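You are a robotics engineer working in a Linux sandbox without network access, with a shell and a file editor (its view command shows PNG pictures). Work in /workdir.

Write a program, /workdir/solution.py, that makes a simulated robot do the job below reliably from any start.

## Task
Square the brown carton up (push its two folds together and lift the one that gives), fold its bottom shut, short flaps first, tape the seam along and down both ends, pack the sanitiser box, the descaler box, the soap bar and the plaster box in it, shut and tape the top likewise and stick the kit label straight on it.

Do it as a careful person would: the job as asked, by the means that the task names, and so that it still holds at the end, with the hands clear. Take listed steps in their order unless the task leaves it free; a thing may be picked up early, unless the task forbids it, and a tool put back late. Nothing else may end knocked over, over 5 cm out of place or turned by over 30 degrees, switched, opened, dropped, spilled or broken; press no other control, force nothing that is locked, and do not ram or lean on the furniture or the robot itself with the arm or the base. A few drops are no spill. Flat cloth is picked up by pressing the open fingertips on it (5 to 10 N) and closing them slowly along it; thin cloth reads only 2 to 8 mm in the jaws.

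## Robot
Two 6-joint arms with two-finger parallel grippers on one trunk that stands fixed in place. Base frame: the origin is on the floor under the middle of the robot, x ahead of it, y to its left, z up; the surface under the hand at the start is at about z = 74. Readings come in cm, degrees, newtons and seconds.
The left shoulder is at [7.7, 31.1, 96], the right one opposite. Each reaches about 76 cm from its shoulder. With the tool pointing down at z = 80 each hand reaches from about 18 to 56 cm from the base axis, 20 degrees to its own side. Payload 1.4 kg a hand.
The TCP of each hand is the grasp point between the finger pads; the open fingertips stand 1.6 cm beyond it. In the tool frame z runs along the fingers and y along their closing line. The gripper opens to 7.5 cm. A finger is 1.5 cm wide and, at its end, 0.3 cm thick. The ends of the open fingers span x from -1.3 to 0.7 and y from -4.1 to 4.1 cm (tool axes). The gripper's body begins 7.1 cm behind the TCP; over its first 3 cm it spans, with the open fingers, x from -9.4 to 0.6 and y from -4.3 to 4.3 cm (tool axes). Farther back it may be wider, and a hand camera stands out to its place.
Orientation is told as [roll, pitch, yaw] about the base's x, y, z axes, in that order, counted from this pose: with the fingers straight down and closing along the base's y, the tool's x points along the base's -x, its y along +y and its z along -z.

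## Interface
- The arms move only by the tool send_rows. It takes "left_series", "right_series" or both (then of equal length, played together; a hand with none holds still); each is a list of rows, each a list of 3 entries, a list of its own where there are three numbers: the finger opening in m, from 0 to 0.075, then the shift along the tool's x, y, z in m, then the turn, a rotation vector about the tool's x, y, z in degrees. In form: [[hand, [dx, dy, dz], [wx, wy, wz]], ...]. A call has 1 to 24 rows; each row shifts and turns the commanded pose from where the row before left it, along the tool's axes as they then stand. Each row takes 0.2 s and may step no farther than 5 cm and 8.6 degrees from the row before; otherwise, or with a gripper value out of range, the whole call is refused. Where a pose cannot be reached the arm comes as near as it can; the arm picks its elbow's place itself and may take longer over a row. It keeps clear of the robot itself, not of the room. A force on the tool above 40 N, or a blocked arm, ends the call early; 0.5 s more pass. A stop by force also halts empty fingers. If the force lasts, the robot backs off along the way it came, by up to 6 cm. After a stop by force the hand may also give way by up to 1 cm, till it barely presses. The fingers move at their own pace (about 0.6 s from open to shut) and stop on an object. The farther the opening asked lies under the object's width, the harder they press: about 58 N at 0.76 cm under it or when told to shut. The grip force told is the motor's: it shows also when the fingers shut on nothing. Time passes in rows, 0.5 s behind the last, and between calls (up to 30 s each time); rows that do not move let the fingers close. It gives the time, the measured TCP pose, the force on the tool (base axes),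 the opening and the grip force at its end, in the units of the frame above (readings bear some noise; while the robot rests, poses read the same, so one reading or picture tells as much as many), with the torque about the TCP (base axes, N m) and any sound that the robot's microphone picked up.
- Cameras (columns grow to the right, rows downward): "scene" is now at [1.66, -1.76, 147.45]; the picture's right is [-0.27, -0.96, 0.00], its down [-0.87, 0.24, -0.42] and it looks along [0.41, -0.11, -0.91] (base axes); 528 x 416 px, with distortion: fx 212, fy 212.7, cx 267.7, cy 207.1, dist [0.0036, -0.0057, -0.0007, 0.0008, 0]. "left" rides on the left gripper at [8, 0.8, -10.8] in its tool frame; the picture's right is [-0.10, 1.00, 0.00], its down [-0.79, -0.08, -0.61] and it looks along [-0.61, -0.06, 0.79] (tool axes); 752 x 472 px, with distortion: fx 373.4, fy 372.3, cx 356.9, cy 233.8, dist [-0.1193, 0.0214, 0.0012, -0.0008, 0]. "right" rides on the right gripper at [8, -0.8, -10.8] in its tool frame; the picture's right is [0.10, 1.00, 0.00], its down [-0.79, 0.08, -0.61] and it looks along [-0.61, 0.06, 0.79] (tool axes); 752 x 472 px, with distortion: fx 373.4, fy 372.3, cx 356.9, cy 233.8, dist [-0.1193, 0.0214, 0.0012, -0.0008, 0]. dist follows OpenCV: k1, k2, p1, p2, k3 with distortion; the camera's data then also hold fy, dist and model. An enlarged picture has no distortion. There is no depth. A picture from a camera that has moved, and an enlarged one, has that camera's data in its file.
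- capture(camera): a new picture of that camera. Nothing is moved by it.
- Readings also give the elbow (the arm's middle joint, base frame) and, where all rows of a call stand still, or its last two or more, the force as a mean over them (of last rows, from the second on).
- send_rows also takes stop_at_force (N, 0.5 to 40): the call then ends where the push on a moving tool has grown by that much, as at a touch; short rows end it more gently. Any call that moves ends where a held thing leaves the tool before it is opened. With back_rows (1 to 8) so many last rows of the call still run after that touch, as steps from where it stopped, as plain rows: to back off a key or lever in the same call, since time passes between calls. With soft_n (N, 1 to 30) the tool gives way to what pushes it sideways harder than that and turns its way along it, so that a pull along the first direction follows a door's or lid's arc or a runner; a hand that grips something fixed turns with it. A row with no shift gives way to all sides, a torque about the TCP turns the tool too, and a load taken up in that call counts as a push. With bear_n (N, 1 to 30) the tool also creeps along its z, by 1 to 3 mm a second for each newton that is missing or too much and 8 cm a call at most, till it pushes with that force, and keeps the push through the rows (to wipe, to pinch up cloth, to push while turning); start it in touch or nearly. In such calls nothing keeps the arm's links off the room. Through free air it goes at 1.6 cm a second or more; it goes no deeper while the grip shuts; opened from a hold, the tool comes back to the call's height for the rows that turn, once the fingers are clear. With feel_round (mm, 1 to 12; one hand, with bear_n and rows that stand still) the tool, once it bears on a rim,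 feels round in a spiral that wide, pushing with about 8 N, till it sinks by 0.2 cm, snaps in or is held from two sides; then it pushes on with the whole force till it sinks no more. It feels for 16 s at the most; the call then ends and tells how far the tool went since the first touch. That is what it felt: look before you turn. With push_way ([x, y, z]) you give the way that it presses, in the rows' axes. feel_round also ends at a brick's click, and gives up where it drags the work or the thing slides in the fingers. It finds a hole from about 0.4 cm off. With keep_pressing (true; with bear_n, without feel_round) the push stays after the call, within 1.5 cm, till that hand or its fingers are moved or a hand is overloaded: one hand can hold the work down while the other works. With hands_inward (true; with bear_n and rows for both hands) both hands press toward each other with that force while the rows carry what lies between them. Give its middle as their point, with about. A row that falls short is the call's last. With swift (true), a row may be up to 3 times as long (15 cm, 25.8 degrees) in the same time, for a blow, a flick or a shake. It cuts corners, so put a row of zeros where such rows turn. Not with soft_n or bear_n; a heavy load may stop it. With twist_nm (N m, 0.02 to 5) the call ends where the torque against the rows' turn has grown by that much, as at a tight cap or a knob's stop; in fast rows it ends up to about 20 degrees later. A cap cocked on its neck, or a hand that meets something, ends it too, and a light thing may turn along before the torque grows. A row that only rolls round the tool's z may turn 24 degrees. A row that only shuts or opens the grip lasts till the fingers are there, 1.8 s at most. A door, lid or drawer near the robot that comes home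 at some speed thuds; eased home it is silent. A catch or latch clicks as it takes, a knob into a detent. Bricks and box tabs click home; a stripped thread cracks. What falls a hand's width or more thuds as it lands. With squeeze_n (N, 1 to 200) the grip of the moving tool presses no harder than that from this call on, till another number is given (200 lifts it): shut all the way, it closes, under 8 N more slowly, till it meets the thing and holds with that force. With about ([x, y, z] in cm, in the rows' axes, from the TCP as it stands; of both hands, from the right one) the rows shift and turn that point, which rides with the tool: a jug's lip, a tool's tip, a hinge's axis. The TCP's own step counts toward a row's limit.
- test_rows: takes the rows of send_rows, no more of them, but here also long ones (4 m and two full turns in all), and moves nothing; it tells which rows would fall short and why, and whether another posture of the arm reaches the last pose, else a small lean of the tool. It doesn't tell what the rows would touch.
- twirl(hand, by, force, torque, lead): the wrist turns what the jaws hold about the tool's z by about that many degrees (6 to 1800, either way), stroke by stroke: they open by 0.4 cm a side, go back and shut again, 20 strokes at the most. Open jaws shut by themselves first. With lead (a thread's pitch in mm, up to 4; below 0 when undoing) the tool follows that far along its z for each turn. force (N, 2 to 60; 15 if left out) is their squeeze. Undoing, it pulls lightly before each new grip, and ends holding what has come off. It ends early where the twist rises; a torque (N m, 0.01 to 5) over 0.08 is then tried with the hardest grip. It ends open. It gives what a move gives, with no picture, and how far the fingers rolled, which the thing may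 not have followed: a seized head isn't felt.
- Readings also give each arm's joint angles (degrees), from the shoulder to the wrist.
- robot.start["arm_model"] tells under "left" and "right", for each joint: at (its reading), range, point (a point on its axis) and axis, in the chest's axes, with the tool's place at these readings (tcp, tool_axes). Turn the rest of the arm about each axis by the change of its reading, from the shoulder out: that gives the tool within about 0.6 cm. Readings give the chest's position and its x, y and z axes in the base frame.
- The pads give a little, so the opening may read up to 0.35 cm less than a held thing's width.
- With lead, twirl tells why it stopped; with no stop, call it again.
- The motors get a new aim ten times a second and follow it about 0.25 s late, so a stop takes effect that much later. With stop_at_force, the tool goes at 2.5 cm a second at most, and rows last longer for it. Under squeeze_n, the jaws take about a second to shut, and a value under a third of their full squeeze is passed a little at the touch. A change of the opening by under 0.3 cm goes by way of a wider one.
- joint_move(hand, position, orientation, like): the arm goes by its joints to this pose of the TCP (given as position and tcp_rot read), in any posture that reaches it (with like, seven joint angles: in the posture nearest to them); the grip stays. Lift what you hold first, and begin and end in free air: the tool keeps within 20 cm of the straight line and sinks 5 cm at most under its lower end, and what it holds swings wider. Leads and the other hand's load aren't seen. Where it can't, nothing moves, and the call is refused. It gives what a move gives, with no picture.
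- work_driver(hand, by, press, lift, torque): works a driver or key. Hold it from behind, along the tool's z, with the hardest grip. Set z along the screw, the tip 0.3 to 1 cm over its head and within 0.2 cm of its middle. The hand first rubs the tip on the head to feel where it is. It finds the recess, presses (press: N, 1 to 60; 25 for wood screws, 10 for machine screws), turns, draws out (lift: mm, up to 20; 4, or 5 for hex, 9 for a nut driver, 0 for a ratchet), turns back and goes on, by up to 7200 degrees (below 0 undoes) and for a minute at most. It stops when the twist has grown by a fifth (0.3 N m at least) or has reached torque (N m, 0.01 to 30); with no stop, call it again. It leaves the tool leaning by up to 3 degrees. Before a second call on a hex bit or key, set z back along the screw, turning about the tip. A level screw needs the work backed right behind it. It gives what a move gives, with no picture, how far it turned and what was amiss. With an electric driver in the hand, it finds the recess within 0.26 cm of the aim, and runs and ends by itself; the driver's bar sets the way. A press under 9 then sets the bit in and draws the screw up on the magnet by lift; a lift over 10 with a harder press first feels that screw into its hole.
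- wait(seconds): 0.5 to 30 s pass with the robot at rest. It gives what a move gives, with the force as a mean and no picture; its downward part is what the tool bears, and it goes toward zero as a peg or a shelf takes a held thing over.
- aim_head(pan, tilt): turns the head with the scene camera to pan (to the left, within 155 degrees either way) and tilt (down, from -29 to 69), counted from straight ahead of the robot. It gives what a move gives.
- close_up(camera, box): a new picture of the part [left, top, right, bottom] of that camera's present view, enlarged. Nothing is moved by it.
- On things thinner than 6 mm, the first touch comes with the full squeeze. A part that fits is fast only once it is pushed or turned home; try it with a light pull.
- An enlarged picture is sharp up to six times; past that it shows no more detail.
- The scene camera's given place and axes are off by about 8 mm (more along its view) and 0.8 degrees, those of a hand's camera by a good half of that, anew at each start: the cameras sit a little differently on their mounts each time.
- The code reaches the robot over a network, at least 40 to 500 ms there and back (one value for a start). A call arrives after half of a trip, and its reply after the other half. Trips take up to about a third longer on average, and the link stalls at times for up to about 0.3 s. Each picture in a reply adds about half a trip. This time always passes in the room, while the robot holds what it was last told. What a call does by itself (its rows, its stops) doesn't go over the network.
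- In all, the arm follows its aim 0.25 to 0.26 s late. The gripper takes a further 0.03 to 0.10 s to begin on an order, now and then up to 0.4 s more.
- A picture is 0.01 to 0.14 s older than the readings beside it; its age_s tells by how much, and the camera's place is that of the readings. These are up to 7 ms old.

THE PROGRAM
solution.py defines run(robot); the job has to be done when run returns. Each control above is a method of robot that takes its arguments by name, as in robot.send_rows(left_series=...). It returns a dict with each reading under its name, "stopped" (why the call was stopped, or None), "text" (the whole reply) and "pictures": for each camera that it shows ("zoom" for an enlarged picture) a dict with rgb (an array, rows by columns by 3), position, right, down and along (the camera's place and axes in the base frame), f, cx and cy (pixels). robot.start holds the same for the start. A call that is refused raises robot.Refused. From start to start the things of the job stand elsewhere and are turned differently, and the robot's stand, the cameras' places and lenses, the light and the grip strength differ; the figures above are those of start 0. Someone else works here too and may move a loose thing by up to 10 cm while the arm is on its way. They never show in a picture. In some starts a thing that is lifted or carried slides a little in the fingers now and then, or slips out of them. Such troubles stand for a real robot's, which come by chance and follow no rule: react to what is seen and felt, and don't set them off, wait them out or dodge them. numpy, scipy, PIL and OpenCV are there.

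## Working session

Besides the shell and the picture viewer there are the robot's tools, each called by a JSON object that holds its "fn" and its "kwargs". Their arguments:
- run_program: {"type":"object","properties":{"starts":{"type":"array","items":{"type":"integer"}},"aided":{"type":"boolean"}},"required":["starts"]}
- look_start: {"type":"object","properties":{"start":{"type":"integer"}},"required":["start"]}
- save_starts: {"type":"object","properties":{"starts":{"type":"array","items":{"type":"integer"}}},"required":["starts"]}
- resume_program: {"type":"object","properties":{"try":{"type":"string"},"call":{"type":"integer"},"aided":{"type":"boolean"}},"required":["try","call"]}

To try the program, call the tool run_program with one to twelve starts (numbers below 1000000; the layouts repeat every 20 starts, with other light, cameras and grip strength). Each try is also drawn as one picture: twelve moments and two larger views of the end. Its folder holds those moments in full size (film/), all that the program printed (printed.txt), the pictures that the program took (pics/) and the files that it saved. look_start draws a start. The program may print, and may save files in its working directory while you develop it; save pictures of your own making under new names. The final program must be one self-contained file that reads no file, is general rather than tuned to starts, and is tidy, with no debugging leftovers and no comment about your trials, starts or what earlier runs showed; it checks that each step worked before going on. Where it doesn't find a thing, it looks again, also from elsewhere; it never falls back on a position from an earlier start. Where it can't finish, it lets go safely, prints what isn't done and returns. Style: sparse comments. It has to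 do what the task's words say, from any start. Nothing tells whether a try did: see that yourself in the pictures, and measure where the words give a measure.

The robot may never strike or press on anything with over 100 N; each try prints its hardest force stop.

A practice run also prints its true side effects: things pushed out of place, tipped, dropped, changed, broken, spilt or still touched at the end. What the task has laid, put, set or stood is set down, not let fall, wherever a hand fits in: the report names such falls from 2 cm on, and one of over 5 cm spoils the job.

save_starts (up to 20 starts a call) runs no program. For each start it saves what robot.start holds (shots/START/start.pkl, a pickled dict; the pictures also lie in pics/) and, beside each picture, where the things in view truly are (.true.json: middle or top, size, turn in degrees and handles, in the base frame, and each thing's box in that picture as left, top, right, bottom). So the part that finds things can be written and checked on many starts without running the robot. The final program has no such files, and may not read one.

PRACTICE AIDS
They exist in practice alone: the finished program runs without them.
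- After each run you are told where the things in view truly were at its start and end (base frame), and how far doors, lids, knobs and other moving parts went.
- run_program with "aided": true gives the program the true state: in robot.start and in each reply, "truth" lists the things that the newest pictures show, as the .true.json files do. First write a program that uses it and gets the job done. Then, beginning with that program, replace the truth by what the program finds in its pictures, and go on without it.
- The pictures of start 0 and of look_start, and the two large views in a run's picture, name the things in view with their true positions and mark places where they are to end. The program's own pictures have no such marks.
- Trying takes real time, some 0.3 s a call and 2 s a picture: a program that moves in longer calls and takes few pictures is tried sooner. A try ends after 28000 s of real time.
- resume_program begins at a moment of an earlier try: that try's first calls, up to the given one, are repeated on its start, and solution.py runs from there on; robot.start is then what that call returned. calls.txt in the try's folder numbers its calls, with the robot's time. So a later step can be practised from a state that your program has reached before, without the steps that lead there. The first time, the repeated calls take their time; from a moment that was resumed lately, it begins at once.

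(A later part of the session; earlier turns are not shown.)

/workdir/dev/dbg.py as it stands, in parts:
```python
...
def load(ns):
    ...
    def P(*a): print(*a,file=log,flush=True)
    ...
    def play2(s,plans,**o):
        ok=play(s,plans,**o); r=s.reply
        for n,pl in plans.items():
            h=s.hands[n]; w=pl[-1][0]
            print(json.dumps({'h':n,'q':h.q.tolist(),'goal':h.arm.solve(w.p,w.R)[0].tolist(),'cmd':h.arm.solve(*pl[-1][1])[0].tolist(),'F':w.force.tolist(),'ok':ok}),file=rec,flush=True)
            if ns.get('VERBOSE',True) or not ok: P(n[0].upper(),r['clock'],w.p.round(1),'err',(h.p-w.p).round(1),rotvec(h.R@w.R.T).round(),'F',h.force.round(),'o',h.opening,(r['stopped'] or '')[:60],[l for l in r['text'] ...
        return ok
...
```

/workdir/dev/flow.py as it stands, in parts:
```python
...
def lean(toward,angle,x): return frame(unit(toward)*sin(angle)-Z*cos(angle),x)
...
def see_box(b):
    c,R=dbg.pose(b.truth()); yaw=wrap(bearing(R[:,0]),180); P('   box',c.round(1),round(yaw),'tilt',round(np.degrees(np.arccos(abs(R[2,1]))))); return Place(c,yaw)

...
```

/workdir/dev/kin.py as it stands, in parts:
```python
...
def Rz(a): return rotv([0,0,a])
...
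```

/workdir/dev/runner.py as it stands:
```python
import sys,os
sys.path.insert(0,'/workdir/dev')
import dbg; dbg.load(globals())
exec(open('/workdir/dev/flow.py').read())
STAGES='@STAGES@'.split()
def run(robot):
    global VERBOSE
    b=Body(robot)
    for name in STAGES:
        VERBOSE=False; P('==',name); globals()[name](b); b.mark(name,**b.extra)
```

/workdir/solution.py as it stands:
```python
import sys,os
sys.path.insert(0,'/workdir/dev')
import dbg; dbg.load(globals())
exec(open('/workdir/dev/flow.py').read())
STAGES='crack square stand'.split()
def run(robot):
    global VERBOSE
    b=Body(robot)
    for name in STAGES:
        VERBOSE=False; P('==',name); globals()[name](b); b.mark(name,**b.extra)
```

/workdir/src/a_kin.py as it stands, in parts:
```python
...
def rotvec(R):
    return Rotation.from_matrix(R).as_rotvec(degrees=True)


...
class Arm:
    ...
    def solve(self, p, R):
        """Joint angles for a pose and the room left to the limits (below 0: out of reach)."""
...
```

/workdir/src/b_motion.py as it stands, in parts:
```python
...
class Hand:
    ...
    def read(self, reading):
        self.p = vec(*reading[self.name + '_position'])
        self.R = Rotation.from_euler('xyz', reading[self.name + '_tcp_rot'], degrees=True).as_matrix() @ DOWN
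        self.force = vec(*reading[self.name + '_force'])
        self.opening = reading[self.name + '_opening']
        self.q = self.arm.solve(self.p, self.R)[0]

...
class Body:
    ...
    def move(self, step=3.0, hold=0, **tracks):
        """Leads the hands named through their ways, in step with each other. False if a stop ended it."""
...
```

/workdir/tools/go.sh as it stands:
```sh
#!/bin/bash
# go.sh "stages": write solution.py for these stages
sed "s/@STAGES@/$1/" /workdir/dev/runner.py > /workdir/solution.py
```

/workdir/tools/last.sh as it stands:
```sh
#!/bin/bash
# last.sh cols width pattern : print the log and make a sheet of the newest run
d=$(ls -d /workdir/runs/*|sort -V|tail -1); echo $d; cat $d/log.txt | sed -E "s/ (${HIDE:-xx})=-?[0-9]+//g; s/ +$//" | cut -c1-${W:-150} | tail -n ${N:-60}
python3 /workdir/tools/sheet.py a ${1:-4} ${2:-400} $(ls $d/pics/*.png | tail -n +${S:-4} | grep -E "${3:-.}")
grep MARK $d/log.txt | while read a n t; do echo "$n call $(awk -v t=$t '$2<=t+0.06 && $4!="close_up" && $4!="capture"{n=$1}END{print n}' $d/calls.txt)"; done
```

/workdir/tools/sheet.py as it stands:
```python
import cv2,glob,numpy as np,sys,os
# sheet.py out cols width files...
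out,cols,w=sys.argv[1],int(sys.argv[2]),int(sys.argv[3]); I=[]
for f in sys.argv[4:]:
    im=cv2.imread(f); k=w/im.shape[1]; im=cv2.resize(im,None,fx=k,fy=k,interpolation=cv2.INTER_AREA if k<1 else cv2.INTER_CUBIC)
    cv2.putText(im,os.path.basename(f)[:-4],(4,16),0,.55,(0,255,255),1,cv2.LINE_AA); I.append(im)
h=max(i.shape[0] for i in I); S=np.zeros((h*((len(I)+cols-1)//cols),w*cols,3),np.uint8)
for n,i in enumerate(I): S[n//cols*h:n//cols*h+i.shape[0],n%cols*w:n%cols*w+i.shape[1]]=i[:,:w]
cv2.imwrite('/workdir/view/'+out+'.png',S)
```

{"fn": "run_program", "kwargs": {"starts": [2], "aided": true}}

```text
start 2: the program ran to its end; ended at 87 s after 33 calls; force stops 0; side effects: none; picture: runs/046_start2/film.png
truly, at the start (base frame, cm): brown carton middle [46.9, -7.4, 74.2], turned -81.0 degrees; sanitiser box middle [36.3, 16.4, 76.6], turned 75.0 degrees; brown carton inside top [42.5, -8.2, 81.3], turned -81.0 degrees; descaler box middle [38.9, 28.1, 76.3], turned 80.0 degrees; soap bar middle [44.5, 14.5, 76.1], turned 75.0 degrees; plaster box middle [47.1, 26.3, 76.2], turned 80.0 degrees; kit label middle [57.5, 16.2, 81.5], turned -77.0 degrees; brown carton left bottom flap middle [38.2, -5.8, 74.8], turned to 0.0 degrees (shut 90.0, open 0.0); brown carton front bottom flap middle [38.4, -8.9, 74.2], turned to 0.0 degrees (shut 90.0, open 0.0); brown carton left wall middle [46.4, -4.5, 74.8], turned to 2.0 degrees (shut 90.0, open 0.0); brown carton back bottom flap middle [40.7, -22.7, 75.1], turned to 0.0 degrees (shut 90.0, open 0.0); brown carton back wall middle [49.2, -21.2, 75.1], turned to 178.0 degrees (shut 90.0, open 0.0); brown carton left top flap middle [54.5, -3.1, 74.8], turned to 0.0 degrees (shut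 90.0, open 0.0); stores board middle [41.7, 21.3, 74.4], turned 77.0 degrees; brown carton front top flap middle [55.4, -6.0, 74.2], turned to 0.0 degrees (shut 90.0, open 0.0); brown carton back top flap middle [57.7, -19.8, 75.1], turned to 0.0 degrees (shut 90.0, open 0.0)
truly, at the end (base frame, cm): brown carton middle [38.3, -27.0, 86.1], turned -19.0 degrees; sanitiser box middle [36.3, 16.4, 76.6], turned 75.0 degrees; brown carton inside top [40.6, -20.2, 90.6], turned -19.0 degrees; descaler box middle [38.9, 28.1, 76.3], turned 80.0 degrees; soap bar middle [44.5, 14.5, 76.1], turned 75.0 degrees; plaster box middle [47.1, 26.3, 76.2], turned 80.0 degrees; kit label middle [57.5, 16.2, 81.5], turned -77.0 degrees; brown carton front bottom flap middle [38.3, -27.0, 94.8], turned to 0.2 degrees (shut 90.0, open 0.0); brown carton back bottom flap middle [44.5, -12.5, 94.5], turned to -23.0 degrees (shut 90.0, open 0.0); brown carton left bottom flap middle [31.5, -17.1, 94.4], turned to 0.0 degrees (shut 90.0, open 0.0); brown carton back wall middle [44.1, -13.8, 86.1], turned to 95.4 degrees (shut 90.0, open 0.0); brown carton right bottom flap middle [50.9, -23.7, 94.4], turned to -1.4 degrees (shut 90.0, open 0.0); brown carton left wall middle [31.5, -17.1, 86.1], turned to 84.6 degrees (shut 90.0, open 0.0); brown carton right wall middle [50.8, -23.7, 86.1], turned to 84.6 degrees (shut 90.0, open 0.0); brown carton front top flap middle [38.3, -26.9, 77.5], turned to 1.0 degrees (shut 90.0, open 0.0); brown carton back top flap middle [44.1, -13.7, 77.5], turned to -1.5 degrees (shut 90.0, open 0.0)
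truly, parts that move: brown carton left bottom flap turns from 90 (shut) to 0 (open) degrees: 0 at the start, 0 to 0 on the way, 0 at the end; brown carton front bottom flap turns from 90 (shut) to 0 (open) degrees: 0 at the start, -0.1 to 0.2 on the way, 0.2 at the end; brown carton left wall turns from 90 (shut) to 0 (open) degrees: 2 at the start, 2 to 135 on the way, 84.6 at the end; brown carton back bottom flap turns from 90 (shut) to 0 (open) degrees: 0 at the start, -45 to 0 on the way, -23 at the end; brown carton back wall turns from 90 (shut) to 0 (open) degrees: 178 at the start, 45 to 178 on the way, 95.4 at the end; brown carton left top flap turns from 90 (shut) to 0 (open) degrees: 0 at the start, 0 to 0 on the way, 0 at the end; brown carton front top flap turns from 90 (shut) to 0 (open) degrees: 0 at the start, 0 to 1 on the way, 1 at the end; brown carton back top flap turns from 90 (shut) to 0 (open) degrees: 0 at the start, -1.5 to 0 on the way, -1.5 at the end
```

```bash
cd /workdir; HIDE='ltf|ftf|btf|rtf|lbf|fbf|bw' tools/last.sh 3 420 . 2>/dev/null; tools/go.sh short_flaps; python3 tools/dry.py $(ls -d runs/*|sort -V|tail -1)/stand.pkl 2>&1 | tail -1
```

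```text
/workdir/runs/046_start2
== crack
   T ([46.9, -7.4, 74.2], -81.0, 0) lw=2 bbf=0
   T ([47.3, -7.8, 74.2], -80.0, 0) bbf=-45 lw=2
MARK crack 27.8
== square
   T ([46.6, -7.0, 74.2], -80.0, 0) lw=2 bbf=-22
   T ([46.6, -7.0, 74.2], -80.0, 0) bbf=-22 lw=135
MARK square 64.8
== stand
   T ([46.5, -6.9, 74.2], -81.0, 0) bbf=-22 lw=90
MARK stand 86.9
crack call 11
square call 23
stand call 33
dry ok
```

{"fn": "resume_program", "kwargs": {"try": "046_start2", "call": 33, "aided": true}}

```text
start 2: the program ran to its end; ended at 110 s after 16 calls; force stops 0; side effects: none; picture: runs/047_start2/film.png
truly, at the start (base frame, cm): brown carton middle [46.9, -7.4, 74.2], turned -81.0 degrees; sanitiser box middle [36.3, 16.4, 76.6], turned 75.0 degrees; brown carton inside top [42.5, -8.2, 81.3], turned -81.0 degrees; descaler box middle [38.9, 28.1, 76.3], turned 80.0 degrees; soap bar middle [44.5, 14.5, 76.1], turned 75.0 degrees; plaster box middle [47.1, 26.3, 76.2], turned 80.0 degrees; kit label middle [57.5, 16.2, 81.5], turned -77.0 degrees; brown carton left bottom flap middle [38.2, -5.8, 74.8], turned to 0.0 degrees (shut 90.0, open 0.0); brown carton front bottom flap middle [38.4, -8.9, 74.2], turned to 0.0 degrees (shut 90.0, open 0.0); brown carton left wall middle [46.4, -4.5, 74.8], turned to 2.0 degrees (shut 90.0, open 0.0); brown carton back bottom flap middle [40.7, -22.7, 75.1], turned to 0.0 degrees (shut 90.0, open 0.0); brown carton back wall middle [49.2, -21.2, 75.1], turned to 178.0 degrees (shut 90.0, open 0.0); brown carton left top flap middle [54.5, -3.1, 74.8], turned to 0.0 degrees (shut 90.0, open 0.0); stores board middle [41.7, 21.3, 74.4], turned 77.0 degrees; brown carton front top flap middle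 [55.4, -6.0, 74.2], turned to 0.0 degrees (shut 90.0, open 0.0); brown carton back top flap middle [57.7, -19.8, 75.1], turned to 0.0 degrees (shut 90.0, open 0.0)
truly, at the end (base frame, cm): brown carton middle [42.7, -28.8, 86.1], turned -20.0 degrees; sanitiser box middle [36.3, 16.4, 76.6], turned 75.0 degrees; brown carton inside top [45.1, -22.1, 90.6], turned -20.0 degrees; descaler box middle [38.9, 28.1, 76.3], turned 80.0 degrees; soap bar middle [44.5, 14.5, 76.1], turned 75.0 degrees; plaster box middle [47.1, 26.3, 76.2], turned 80.0 degrees; kit label middle [57.5, 16.2, 81.5], turned -77.0 degrees; brown carton front bottom flap middle [42.7, -28.8, 94.8], turned to 0.2 degrees (shut 90.0, open 0.0); brown carton left bottom flap middle [36.6, -19.1, 94.4], turned to 1.4 degrees (shut 90.0, open 0.0); brown carton right bottom flap middle [55.7, -26.0, 94.4], turned to -0.5 degrees (shut 90.0, open 0.0); brown carton back bottom flap middle [50.0, -14.9, 94.5], turned to -22.9 degrees (shut 90.0, open 0.0); brown carton left wall middle [36.5, -19.1, 86.1], turned to 80.8 degrees (shut 90.0, open 0.0); brown carton right wall middle [55.7, -25.9, 86.1], turned to 80.8 degrees (shut 90.0, open 0.0); brown carton back wall middle [49.5, -16.2, 86.1], turned to 99.2 degrees (shut 90.0, open 0.0); brown carton left top flap middle [36.5, -19.1, 77.9], turned to 0.1 degrees (shut 90.0, open 0.0); brown carton front top flap middle [42.7, -28.7, 77.5], turned to 1.4 degrees (shut 90.0, open 0.0)
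truly, parts that move: brown carton left bottom flap turns from 90 (shut) to 0 (open) degrees: 0 at the start, 0 to 10.3 on the way, 1.4 at the end; brown carton front bottom flap turns from 90 (shut) to 0 (open) degrees: 0 at the start, -0.1 to 0.2 on the way, 0.2 at the end; brown carton left wall turns from 90 (shut) to 0 (open) degrees: 2 at the start, 2 to 135 on the way, 80.8 at the end; brown carton back bottom flap turns from 90 (shut) to 0 (open) degrees: 0 at the start, -45.1 to 0.5 on the way, -22.9 at the end; brown carton back wall turns from 90 (shut) to 0 (open) degrees: 178 at the start, 45 to 178 on the way, 99.2 at the end; brown carton left top flap turns from 90 (shut) to 0 (open) degrees: 0 at the start, -0.3 to 0.1 on the way, 0.1 at the end; brown carton front top flap turns from 90 (shut) to 0 (open) degrees: 0 at the start, 0 to 1.5 on the way, 1.4 at the end; brown carton back top flap turns from 90 (shut) to 0 (open) degrees: 0 at the start, -1.5 to 0 on the way, -1.4 at the end
```

```bash
cd /workdir; S=1 HIDE='ltf|ftf|btf|rtf|bw' tools/last.sh 4 330 zoom 2>/dev/null
```

```text
/workdir/runs/047_start2
resumed /workdir/runs/046_start2/states.pkl
== short_flaps
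   T ([38.2, -26.8, 86.1], -19.0, 90) fbf=0 bbf=-23 lbf=0 lw=84
   box [ 41.1 -20.4  86.1] -22 tilt 0
L 91.5 [ 28.  -14.7  97.4] err [2.7 4.  5.5] [-0. -0. -0.] F [ 1. -3.  1.] o 0.02 stopped in row 22 (left hand): the arm was blocked (arm near
R 91.5 [ 52.5 -25.1  97.6] err [-2.5 -1.2  5. ] [ 0. -1. -1.] F [4. 1. 2.] o 0.01 stopped in row 22 (left hand): the arm was blocked (arm near
L 93.9 [ 30.7 -15.8  97.4] err [-0.2  1.7  1.8] [-0.  0. -0.] F [-2.  3. -0.] o 0.02
R 93.9 [ 50.7 -24.3  97.6] err [-0.3 -0.6  2. ] [-0. -2. -0.] F [2. 0. 6.] o 0.01
   T ([38.3, -26.9, 86.3], -19.0, 90) lbf=0 lw=84 fbf=0 bbf=-23
L 95.3 [ 32.4 -16.5  97.2] err [1.  1.5 2. ] [-1. -2.  0.] F [-2.  3. -1.] o 0.02
R 95.3 [ 49.  -23.6  97.4] err [-1.7 -0.2  1.8] [ 0.  1. -0.] F [3. 0. 0.] o 0.01
   T ([39.8, -27.1, 86.1], -21.0, 90) lbf=2 rbf=-0 fbf=0 bbf=-23 lw=84 rw=84
L 96.8 [ 34.3 -17.3  96.2] err [1.  1.1 2.8] [-2. -3. -0.] F [-4.  3.  2.] o 0.02
R 96.8 [ 47.1 -22.9  96.4] err [-2.4 -0.4  1.1] [-0.  3. -1.] F [2. 1. 0.] o 0.01
   T ([40.5, -27.6, 86.1], -20.0, 90) lbf=9 fbf=0 rbf=-0 bbf=-23 lw=81 rw=81
L 97.6 [ 35.7 -17.8  94.4] err [-0.1  1.5  4.6] [-2. -3. -0.] F [-3.  4.  4.] o 0.02
R 97.6 [ 45.8 -22.3  94.6] err [-1.  -0.9  2.9] [ 0.  3. -1.] F [3. 0. 0.] o 0.01
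   T ([40.5, -27.6, 86.1], -20.0, 90) lbf=10 fbf=0 rbf=-0 bbf=-23 lw=81 rw=81
L 98.9 [ 36.1 -18.   92.6] err [-1.3  3.  -0.3] [ 4.  2. -1.] F [-1. -0.  1.] o 0.02
R 98.9 [ 45.3 -22.1  92.8] err [-0.4 -0.8  2.9] [ 0.  2. -1.] F [2. 2. 1.] o 0.01
   T ([42.7, -28.8, 86.1], -20.0, 90) lbf=0 fbf=0 lw=81 bbf=-23 rbf=-0 rw=81
L 100.3 [ 36.  -17.9  90.7] err [-2.4  3.8  0.1] [ 6.  4. -2.] F [ 2. -4.  1.] o 0.02
R 100.3 [ 45.4 -22.2  90.9] err [ 0.7 -0.8  3.2] [ 1. -1. -1.] F [1. 1. 0.] o 0.01
   T ([42.7, -28.8, 86.1], -20.0, 90) fbf=0 lbf=2 lw=81 bbf=-23 rbf=-0 rw=81
L 101.5 [ 35.3 -17.6  89.1] err [-4.3  4.7 -0.6] [ 9.  7. -2.] F [ 1. -3.  0.] o 0.02
R 101.5 [ 46.2 -22.5  89.2] err [ 2.  -1.1  3.7] [ 0. -4. -0.] F [-0.  0.  1.] o 0.01
   T ([42.7, -28.8, 86.1], -20.0, 90) fbf=0 rbf=-0 lw=81 bbf=-23 lbf=1 rw=81
   T ([42.7, -28.8, 86.1], -20.0, 90) fbf=0 rbf=-0 lw=81 bbf=-23 lbf=1 rw=81
L 108.6 [ 34.3 -17.3  96.2] err [0.9 0.9 0.3] [-2. -0. -1.] F [-3.  3. -1.] o 0.02
R 108.6 [ 47.1 -22.9  96.4] err [-1.  -0.5  1.8] [ 0. -2. -1.] F [-2. -1. -1.] o 0.01
L 110.2 [ 31.1  -7.7 104. ] err [ 1.9  0.7 -0.8] [-2. -1. -2.] F [ 0. -2.  3.] o 0.02
R 110.2 [ 45.5 -30.8 104. ] err [-1.5 -0.6  3. ] [ 1. -4. -2.] F [-1. -0. -0.] o 0.01
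   T ([42.7, -28.8, 86.1], -20.0, 90) fbf=0 lbf=1 rbf=-0 bbf=-23 lw=81 rw=81
   box [ 46.  -22.5  86.1] -22 tilt 0
MARK short_flaps 110.2
short_flaps call 48
```

View /workdir/view/a.png

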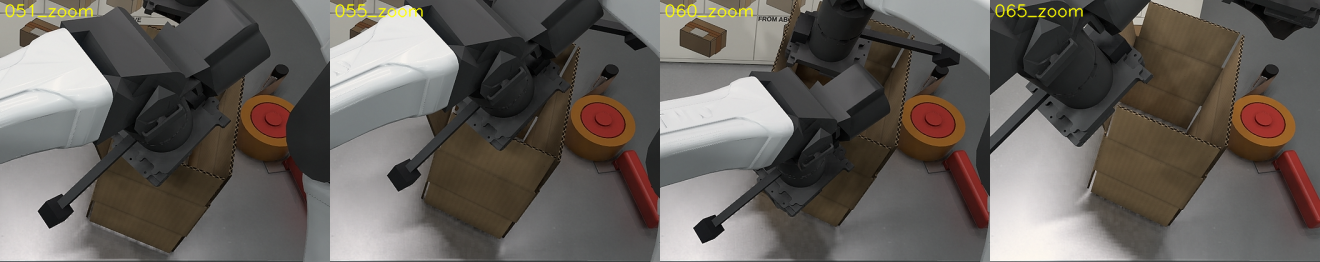

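```bash
cd /workdir; sed -i "s/(r\['stopped'\] or '')\[:60\]/(r['stopped'] or '')[:260]/" dev/dbg.py; cat >> dev/flow.py <<'E'

def probe(b):
    at=see_box(b); e,n=at.u,at.v
    RL=lean(Rz(-30)@e,32,-(Rz(-30)@e)); RR=lean(e,12,-n)
    def say(): P([l for l in b.reply['text'].split('\n') if not any(k in l for k in ('force','torque','opening','chest','head','clock','rot'))])
    b.move(right=[Way(at(8,-4,30),RR)],hold=2); say()
    b.move(right=[tip(at(13,0,26),RR)],hold=2); say()
    b.move(left=[Way(at(-13,8,30),RL)],hold=2); say()
    b.move(left=[tip(at(-14,0,27),RL)],hold=2); say()
    b.move(left=[tip(at(-14,0,22),RL)],hold=2); say()
E
tools/go.sh probe
```

```text
(no output)
```

{"fn": "resume_program", "kwargs": {"try": "046_start2", "call": 33, "aided": true}}

```text
start 2: the program crashed; ended at 90 s after 1 calls; force stops 0; side effects: none; picture: runs/048_start2/film.png
truly, at the start (base frame, cm): brown carton middle [46.9, -7.4, 74.2], turned -81.0 degrees; sanitiser box middle [36.3, 16.4, 76.6], turned 75.0 degrees; brown carton inside top [42.5, -8.2, 81.3], turned -81.0 degrees; descaler box middle [38.9, 28.1, 76.3], turned 80.0 degrees; soap bar middle [44.5, 14.5, 76.1], turned 75.0 degrees; plaster box middle [47.1, 26.3, 76.2], turned 80.0 degrees; kit label middle [57.5, 16.2, 81.5], turned -77.0 degrees; brown carton left bottom flap middle [38.2, -5.8, 74.8], turned to 0.0 degrees (shut 90.0, open 0.0); brown carton front bottom flap middle [38.4, -8.9, 74.2], turned to 0.0 degrees (shut 90.0, open 0.0); brown carton left wall middle [46.4, -4.5, 74.8], turned to 2.0 degrees (shut 90.0, open 0.0); brown carton back bottom flap middle [40.7, -22.7, 75.1], turned to 0.0 degrees (shut 90.0, open 0.0); brown carton back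 wall middle [49.2, -21.2, 75.1], turned to 178.0 degrees (shut 90.0, open 0.0); brown carton left top flap middle [54.5, -3.1, 74.8], turned to 0.0 degrees (shut 90.0, open 0.0); stores board middle [41.7, 21.3, 74.4], turned 77.0 degrees; brown carton front top flap middle [55.4, -6.0, 74.2], turned to 0.0 degrees (shut 90.0, open 0.0); brown carton back top flap middle [57.7, -19.8, 75.1], turned to 0.0 degrees (shut 90.0, open 0.0)
truly, at the end (base frame, cm): brown carton middle [38.2, -26.8, 86.1], turned -19.0 degrees; sanitiser box middle [36.3, 16.4, 76.6], turned 75.0 degrees; brown carton inside top [40.5, -20.0, 90.6], turned -19.0 degrees; descaler box middle [38.9, 28.1, 76.3], turned 80.0 degrees; soap bar middle [44.5, 14.5, 76.1], turned 75.0 degrees; plaster box middle [47.1, 26.3, 76.2], turned 80.0 degrees; brown carton back bottom flap middle [44.5, -12.4, 94.5], turned to -22.9 degrees (shut 90.0, open 0.0); brown carton right bottom flap middle [50.8, -23.6, 94.4], turned to -1.4 degrees (shut 90.0, open 0.0); brown carton front bottom flap middle [38.2, -26.8, 94.8], turned to 0.2 degrees (shut 90.0, open 0.0); brown carton left bottom flap middle [31.5, -16.9, 94.4], turned to 0.0 degrees (shut 90.0, open 0.0); brown carton back wall middle [44.1, -13.7, 86.1], turned to 95.5 degrees (shut 90.0, open 0.0); brown carton left wall middle [31.5, -16.9, 86.1], turned to 84.5 degrees (shut 90.0, open 0.0); brown carton right wall middle [50.8, -23.6, 86.1], turned to 84.5 degrees (shut 90.0, open 0.0); brown carton back top flap middle [44.1, -13.7, 77.5], turned to -0.9 degrees (shut 90.0, open 0.0); brown carton left top flap middle [31.5, -16.9, 77.9], turned to 0.1 degrees (shut 90.0, open 0.0); brown carton right top flap middle [50.7, -23.6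, 77.9], turned to 0.6 degrees (shut 90.0, open 0.0)
truly, parts that move: brown carton left bottom flap turns from 90 (shut) to 0 (open) degrees: 0 at the start, 0 to 0 on the way, 0 at the end; brown carton front bottom flap turns from 90 (shut) to 0 (open) degrees: 0 at the start, 0 to 0.2 on the way, 0.2 at the end; brown carton left wall turns from 90 (shut) to 0 (open) degrees: 2 at the start, 2 to 84.5 on the way, 84.5 at the end; brown carton back bottom flap turns from 90 (shut) to 0 (open) degrees: 0 at the start, -22.9 to 0 on the way, -22.9 at the end; brown carton back wall turns from 90 (shut) to 0 (open) degrees: 178 at the start, 95.5 to 178 on the way, 95.5 at the end; brown carton left top flap turns from 90 (shut) to 0 (open) degrees: 0 at the start, 0 to 0.1 on the way, 0.1 at the end; brown carton front top flap turns from 90 (shut) to 0 (open) degrees: 0 at the start, 0 to 0.8 on the way, 0.8 at the end; brown carton back top flap turns from 90 (shut) to 0 (open) degrees: 0 at the start, -0.9 to 0 on the way, -0.9 at the end
Traceback (most recent call last):
  File "solution.py", line 10, in run
    VERBOSE=False; P('==',name); globals()[name](b); b.mark(name,**b.extra)
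                                 ~~~~~~~~~~~~~~~^^^
  File "<string>", line 94, in probe
  File "/workdir/src/b_motion.py", line 87, in move
    return self.play({name: self.hands[name].commands(ways + ways[-1:] * hold) for name, ways in dense.items()},
                            ~~~~~~~~~~~~~~~~~~~~~~~~~^^^^^^^^^^^^^^^^^^^^^^^^^
  File "/workdir/src/b_motion.py", line 39, in commands
    raise Trouble(f'the {self.name} hand cannot reach {way.p.round()}')
<run_path>.Trouble: the right hand cannot reach [ 53. -25. 101.]
```

```bash
cd /workdir; W=700 S=1 tools/last.sh 4 330 zoom 2>/dev/null
```

```text
/workdir/runs/048_start2
resumed /workdir/runs/046_start2/states.pkl
== probe
   T ([38.2, -26.8, 86.1], -19.0, 90) fbf=0 bbf=-23 lbf=0 bw=96 rbf=-1 lw=84 rw=84 ftf=1 btf=-1 ltf=0
   box [ 41.1 -20.3  86.1] -21 tilt 0
['left_position: [37.99, -6.97, 100.33]', 'left_joint angles: [49.6, 10.8, 0.0, 102.0, 14.6, 99.9, 35.2]', 'left_elbow: [10.26, 24.38, 121.66]', 'right_position: [47.14, -26.9, 104.07]', 'right_joint angles: [12.0, 30.8, 0.0, 52.2, 87.0, 96.4, -57.7]', 'right_elbow: [21.29, -26.9, 118.37]', "right joints allow a turn about the tool's z of: [0.0, -60.0]"]
```

```bash
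cd /workdir; python3 - <<'E'
s=open('dev/flow.py').read()
s=s[:s.index('def probe')]+'''def probe(b):
    at=see_box(b); e,n=at.u,at.v
    RL=lean(Rz(-30)@e,32,-(Rz(-30)@e)); RR=lean(e,12,-n)
    def say(): P([l for l in b.reply['text'].split('\\n') if not any(k in l for k in ('force:','torque','opening','chest','head','clock','rot','position'))])
    b.move(left=[Way(at(-13,8,30),RL)],right=[Way(at(8,-4,30),RR)],hold=2); say()
    b.move(left=[tip(at(-14,0,27),RL)],hold=2); say()
    b.move(left=[tip(at(-14,0,22),RL)],hold=2); say()
'''
open('dev/flow.py','w').write(s)
E
python3 tools/dry.py runs/046_start2/stand.pkl 2>&1 | tail -1
```

```text
dry ok
```

{"fn": "resume_program", "kwargs": {"try": "046_start2", "call": 33, "aided": true}}

```text
start 2: the program ran to its end; ended at 93 s after 3 calls; force stops 0; side effects: none; picture: runs/049_start2/film.png
truly, at the start (base frame, cm): brown carton middle [46.9, -7.4, 74.2], turned -81.0 degrees; sanitiser box middle [36.3, 16.4, 76.6], turned 75.0 degrees; brown carton inside top [42.5, -8.2, 81.3], turned -81.0 degrees; descaler box middle [38.9, 28.1, 76.3], turned 80.0 degrees; soap bar middle [44.5, 14.5, 76.1], turned 75.0 degrees; plaster box middle [47.1, 26.3, 76.2], turned 80.0 degrees; kit label middle [57.5, 16.2, 81.5], turned -77.0 degrees; brown carton left bottom flap middle [38.2, -5.8, 74.8], turned to 0.0 degrees (shut 90.0, open 0.0); brown carton front bottom flap middle [38.4, -8.9, 74.2], turned to 0.0 degrees (shut 90.0, open 0.0); brown carton left wall middle [46.4, -4.5, 74.8], turned to 2.0 degrees (shut 90.0, open 0.0); brown carton back bottom flap middle [40.7, -22.7, 75.1], turned to 0.0 degrees (shut 90.0, open 0.0); brown carton back wall middle [49.2, -21.2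, 75.1], turned to 178.0 degrees (shut 90.0, open 0.0); brown carton left top flap middle [54.5, -3.1, 74.8], turned to 0.0 degrees (shut 90.0, open 0.0); stores board middle [41.7, 21.3, 74.4], turned 77.0 degrees; brown carton front top flap middle [55.4, -6.0, 74.2], turned to 0.0 degrees (shut 90.0, open 0.0); brown carton back top flap middle [57.7, -19.8, 75.1], turned to 0.0 degrees (shut 90.0, open 0.0)
truly, at the end (base frame, cm): brown carton middle [38.2, -26.8, 86.1], turned -19.0 degrees; sanitiser box middle [36.3, 16.4, 76.6], turned 75.0 degrees; brown carton inside top [40.5, -20.0, 90.6], turned -19.0 degrees; descaler box middle [38.9, 28.1, 76.3], turned 80.0 degrees; soap bar middle [44.5, 14.5, 76.1], turned 75.0 degrees; plaster box middle [47.1, 26.3, 76.2], turned 80.0 degrees; kit label middle [57.5, 16.2, 81.5], turned -77.0 degrees; brown carton left bottom flap middle [31.5, -16.9, 94.4], turned to 0.0 degrees (shut 90.0, open 0.0); brown carton right bottom flap middle [50.8, -23.6, 94.4], turned to -1.4 degrees (shut 90.0, open 0.0); brown carton left wall middle [31.5, -16.9, 86.1], turned to 84.5 degrees (shut 90.0, open 0.0); brown carton front bottom flap middle [38.2, -26.8, 94.8], turned to 0.2 degrees (shut 90.0, open 0.0); brown carton back bottom flap middle [44.5, -12.4, 94.5], turned to -22.9 degrees (shut 90.0, open 0.0); brown carton right wall middle [50.8, -23.6, 86.1], turned to 84.5 degrees (shut 90.0, open 0.0); brown carton left top flap middle [31.5, -16.9, 77.9], turned to 0.1 degrees (shut 90.0, open 0.0); brown carton back wall middle [44.1, -13.7, 86.1], turned to 95.5 degrees (shut 90.0, open 0.0); brown carton back top flap middle [44.1, -13.7, 77.5], turned to -0.9 degrees (shut 90.0, open 0.0)
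truly, parts that move: brown carton left bottom flap turns from 90 (shut) to 0 (open) degrees: 0 at the start, 0 to 0 on the way, 0 at the end; brown carton front bottom flap turns from 90 (shut) to 0 (open) degrees: 0 at the start, 0 to 0.2 on the way, 0.2 at the end; brown carton left wall turns from 90 (shut) to 0 (open) degrees: 2 at the start, 2 to 84.5 on the way, 84.5 at the end; brown carton back bottom flap turns from 90 (shut) to 0 (open) degrees: 0 at the start, -22.9 to 0 on the way, -22.9 at the end; brown carton back wall turns from 90 (shut) to 0 (open) degrees: 178 at the start, 95.5 to 178 on the way, 95.5 at the end; brown carton left top flap turns from 90 (shut) to 0 (open) degrees: 0 at the start, 0 to 0.1 on the way, 0.1 at the end; brown carton front top flap turns from 90 (shut) to 0 (open) degrees: 0 at the start, 0 to 0.8 on the way, 0.8 at the end; brown carton back top flap turns from 90 (shut) to 0 (open) degrees: 0 at the start, -0.9 to 0 on the way, -0.9 at the end
```

```bash
cd /workdir; W=700 S=1 tools/last.sh 4 330 zoom 2>/dev/null | tail -n +6
```

```text
['left_joint angles: [56.4, 23.8, 0.0, 65.3, 59.1, 92.4, 4.3]', 'left_elbow: [12.99, 19.76, 120.39]', 'right_joint angles: [12.2, 30.3, 0.0, 53.2, 86.6, 96.6, -57.4]', 'right_elbow: [21.33, -26.76, 118.61]', "left joints allow a turn about the tool's z of: [120.0, -110.0]", "right joints allow a turn about the tool's z of: [10.0, -60.0]"]
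['left_joint angles: [64.9, 31.8, 0.0, 57.0, 60.1, 96.9, 11.3]', 'left_elbow: [12.9, 15.74, 118.34]', 'left hand out of reach, approached as far as the arm can: row 3 (row 3: the arm would meet the other arm; short by 1.1 cm and 0.0 degrees)', 'right_joint angles: [12.2, 30.3, 0.0, 53.2, 86.7, 96.7, -57.5]', 'right_elbow: [21.33, -26.76, 118.61]', "left joints allow a turn about the tool's z of: [0.0, -100.0]"]
['left_joint angles: [64.9, 30.1, 0.0, 71.5, 47.5, 97.5, 11.8]', 'left_elbow: [12.64, 16.25, 118.94]', 'right_joint angles: [12.2, 30.3, 0.0, 53.1, 86.7, 96.7, -57.5]', 'right_elbow: [21.05, -26.35, 118.74]', "left joints allow a turn about the tool's z of: [130.0, -100.0]"]
MARK probe 92.5
probe call 36
```

```bash
cd /workdir; python3 - <<'E'
s=open('dev/flow.py').read()
s=s[:s.index('def probe')]+'''def clear(b,**ways):
    rows={}
    for n,w in ways.items():
        p,R=b.hands[n].command
        rows[n+'_series']=[[0,(R.T@(w.p-p)/100).tolist(),rotvec(R.T@w.R).tolist()]]
    t=b.robot.test_rows(**rows)
    t=t['text'] if isinstance(t,dict) else str(t)
    return t
def probe(b):
    import pickle
    rng=np.random.default_rng(0); out=[]
    b.move(left=Way(vec(36,22,98),Rz(-20)@DOWN,grip=0),right=Way(vec(36,-32,98),Rz(20)@DOWN,grip=0),hold=2)
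    aL,aR=b.left.arm,b.right.arm
    while len(out)<900:
        c=vec(rng.uniform(32,50),rng.uniform(-22,-4),rng.uniform(80,100))
        d=vec(rng.uniform(-9,9),rng.uniform(0,11),rng.uniform(-5,5))*rng.uniform(.3,1.2)
        W=[]
        for arm,p,az in (aL,c+d,-60),(aR,c-d,50):
            to=Rz(az+rng.uniform(-50,50))@X
            R=lean(to,rng.uniform(0,60),-to)@Rz(rng.uniform(-100,100))
            W.append(Way(p,R))
        if min(aL.solve(*W[0][:2])[1],aR.solve(*W[1][:2])[1])<8: continue
        out.append((tuple(W[0][:2]),tuple(W[1][:2]),clear(b,left=W[0],right=W[1])))
    pickle.dump(out,open('probe.pkl','wb'))
    for o in out[:5]: P(o[2])
'''
open('dev/flow.py','w').write(s)
E
tools/go.sh probe
```

```text
(no output)
```

{"fn": "run_program", "kwargs": {"starts": [2], "aided": true}}

```text
start 2: the program ran to its end; ended at 57 s after 901 calls; force stops 0; side effects: none; picture: runs/050_start2/film.png
truly, at the start (base frame, cm): brown carton middle [46.9, -7.4, 74.2], turned -81.0 degrees; sanitiser box middle [36.3, 16.4, 76.6], turned 75.0 degrees; brown carton inside top [42.5, -8.2, 81.3], turned -81.0 degrees; descaler box middle [38.9, 28.1, 76.3], turned 80.0 degrees; soap bar middle [44.5, 14.5, 76.1], turned 75.0 degrees; plaster box middle [47.1, 26.3, 76.2], turned 80.0 degrees; kit label middle [57.5, 16.2, 81.5], turned -77.0 degrees; brown carton left bottom flap middle [38.2, -5.8, 74.8], turned to 0.0 degrees (shut 90.0, open 0.0); brown carton front bottom flap middle [38.4, -8.9, 74.2], turned to 0.0 degrees (shut 90.0, open 0.0); brown carton left wall middle [46.4, -4.5, 74.8], turned to 2.0 degrees (shut 90.0, open 0.0); brown carton back bottom flap middle [40.7, -22.7, 75.1], turned to 0.0 degrees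 (shut 90.0, open 0.0); brown carton back wall middle [49.2, -21.2, 75.1], turned to 178.0 degrees (shut 90.0, open 0.0); brown carton left top flap middle [54.5, -3.1, 74.8], turned to 0.0 degrees (shut 90.0, open 0.0); stores board middle [41.7, 21.3, 74.4], turned 77.0 degrees; brown carton front top flap middle [55.4, -6.0, 74.2], turned to 0.0 degrees (shut 90.0, open 0.0); brown carton back top flap middle [57.7, -19.8, 75.1], turned to 0.0 degrees (shut 90.0, open 0.0)
truly, at the end (base frame, cm): brown carton middle [46.9, -7.4, 74.2], turned -81.0 degrees; sanitiser box middle [36.3, 16.4, 76.6], turned 75.0 degrees; brown carton inside top [42.5, -8.2, 81.3], turned -81.0 degrees; descaler box middle [38.9, 28.1, 76.3], turned 80.0 degrees; soap bar middle [44.5, 14.5, 76.1], turned 75.0 degrees; plaster box middle [47.1, 26.3, 76.2], turned 80.0 degrees; kit label middle [57.5, 16.2, 81.5], turned -77.0 degrees; stores board middle [41.7, 21.3, 74.4], turned 77.0 degrees; brown carton back bottom flap middle [40.7, -22.7, 75.1], turned to 0.0 degrees (shut 90.0, open 0.0); red tape gun middle [47.4, -44.4, 76.9], turned 8.0 degrees; brown carton back wall middle [49.2, -21.2, 75.1], turned to 178.0 degrees (shut 90.0, open 0.0); label feeder middle [61.2, 17.0, 77.7], turned -77.0 degrees; brown carton front bottom flap middle [38.4, -8.9, 74.2], turned to 0.0 degrees (shut 90.0, open 0.0); brown carton back top flap middle [57.7, -19.8, 75.1], turned to 0.0 degrees (shut 90.0, open 0.0); brown carton left bottom flap middle [38.2, -5.8, 74.8], turned to 0.0 degrees (shut 90.0, open 0.0); brown carton left wall middle [46.4, -4.5, 74.8], turned to 2.0 degrees (shut 90.0, open 0.0)
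truly, parts that move: brown carton left bottom flap turns from 90 (shut) to 0 (open) degrees: 0 at the start, 0 to 0 on the way, 0 at the end; brown carton front bottom flap turns from 90 (shut) to 0 (open) degrees: 0 at the start, 0 to 0 on the way, 0 at the end; brown carton left wall turns from 90 (shut) to 0 (open) degrees: 2 at the start, 2 to 2 on the way, 2 at the end; brown carton back bottom flap turns from 90 (shut) to 0 (open) degrees: 0 at the start, 0 to 0 on the way, 0 at the end; brown carton back wall turns from 90 (shut) to 0 (open) degrees: 178 at the start, 178 to 178 on the way, 178 at the end; brown carton left top flap turns from 90 (shut) to 0 (open) degrees: 0 at the start, 0 to 0 on the way, 0 at the end; brown carton front top flap turns from 90 (shut) to 0 (open) degrees: 0 at the start, 0 to 0 on the way, 0 at the end; brown carton back top flap turns from 90 (shut) to 0 (open) degrees: 0 at the start, 0 to 0 on the way, 0 at the end
```

```bash
cd /workdir; W=400 S=1 tools/last.sh 4 330 zoom 2>/dev/null
```

```text
/workdir/runs/050_start2
== probe
every row is in reach
every row is in reach
every row is in reach
every row is in reach
every row is in reach
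MARK probe 2.9
probe call 2
```

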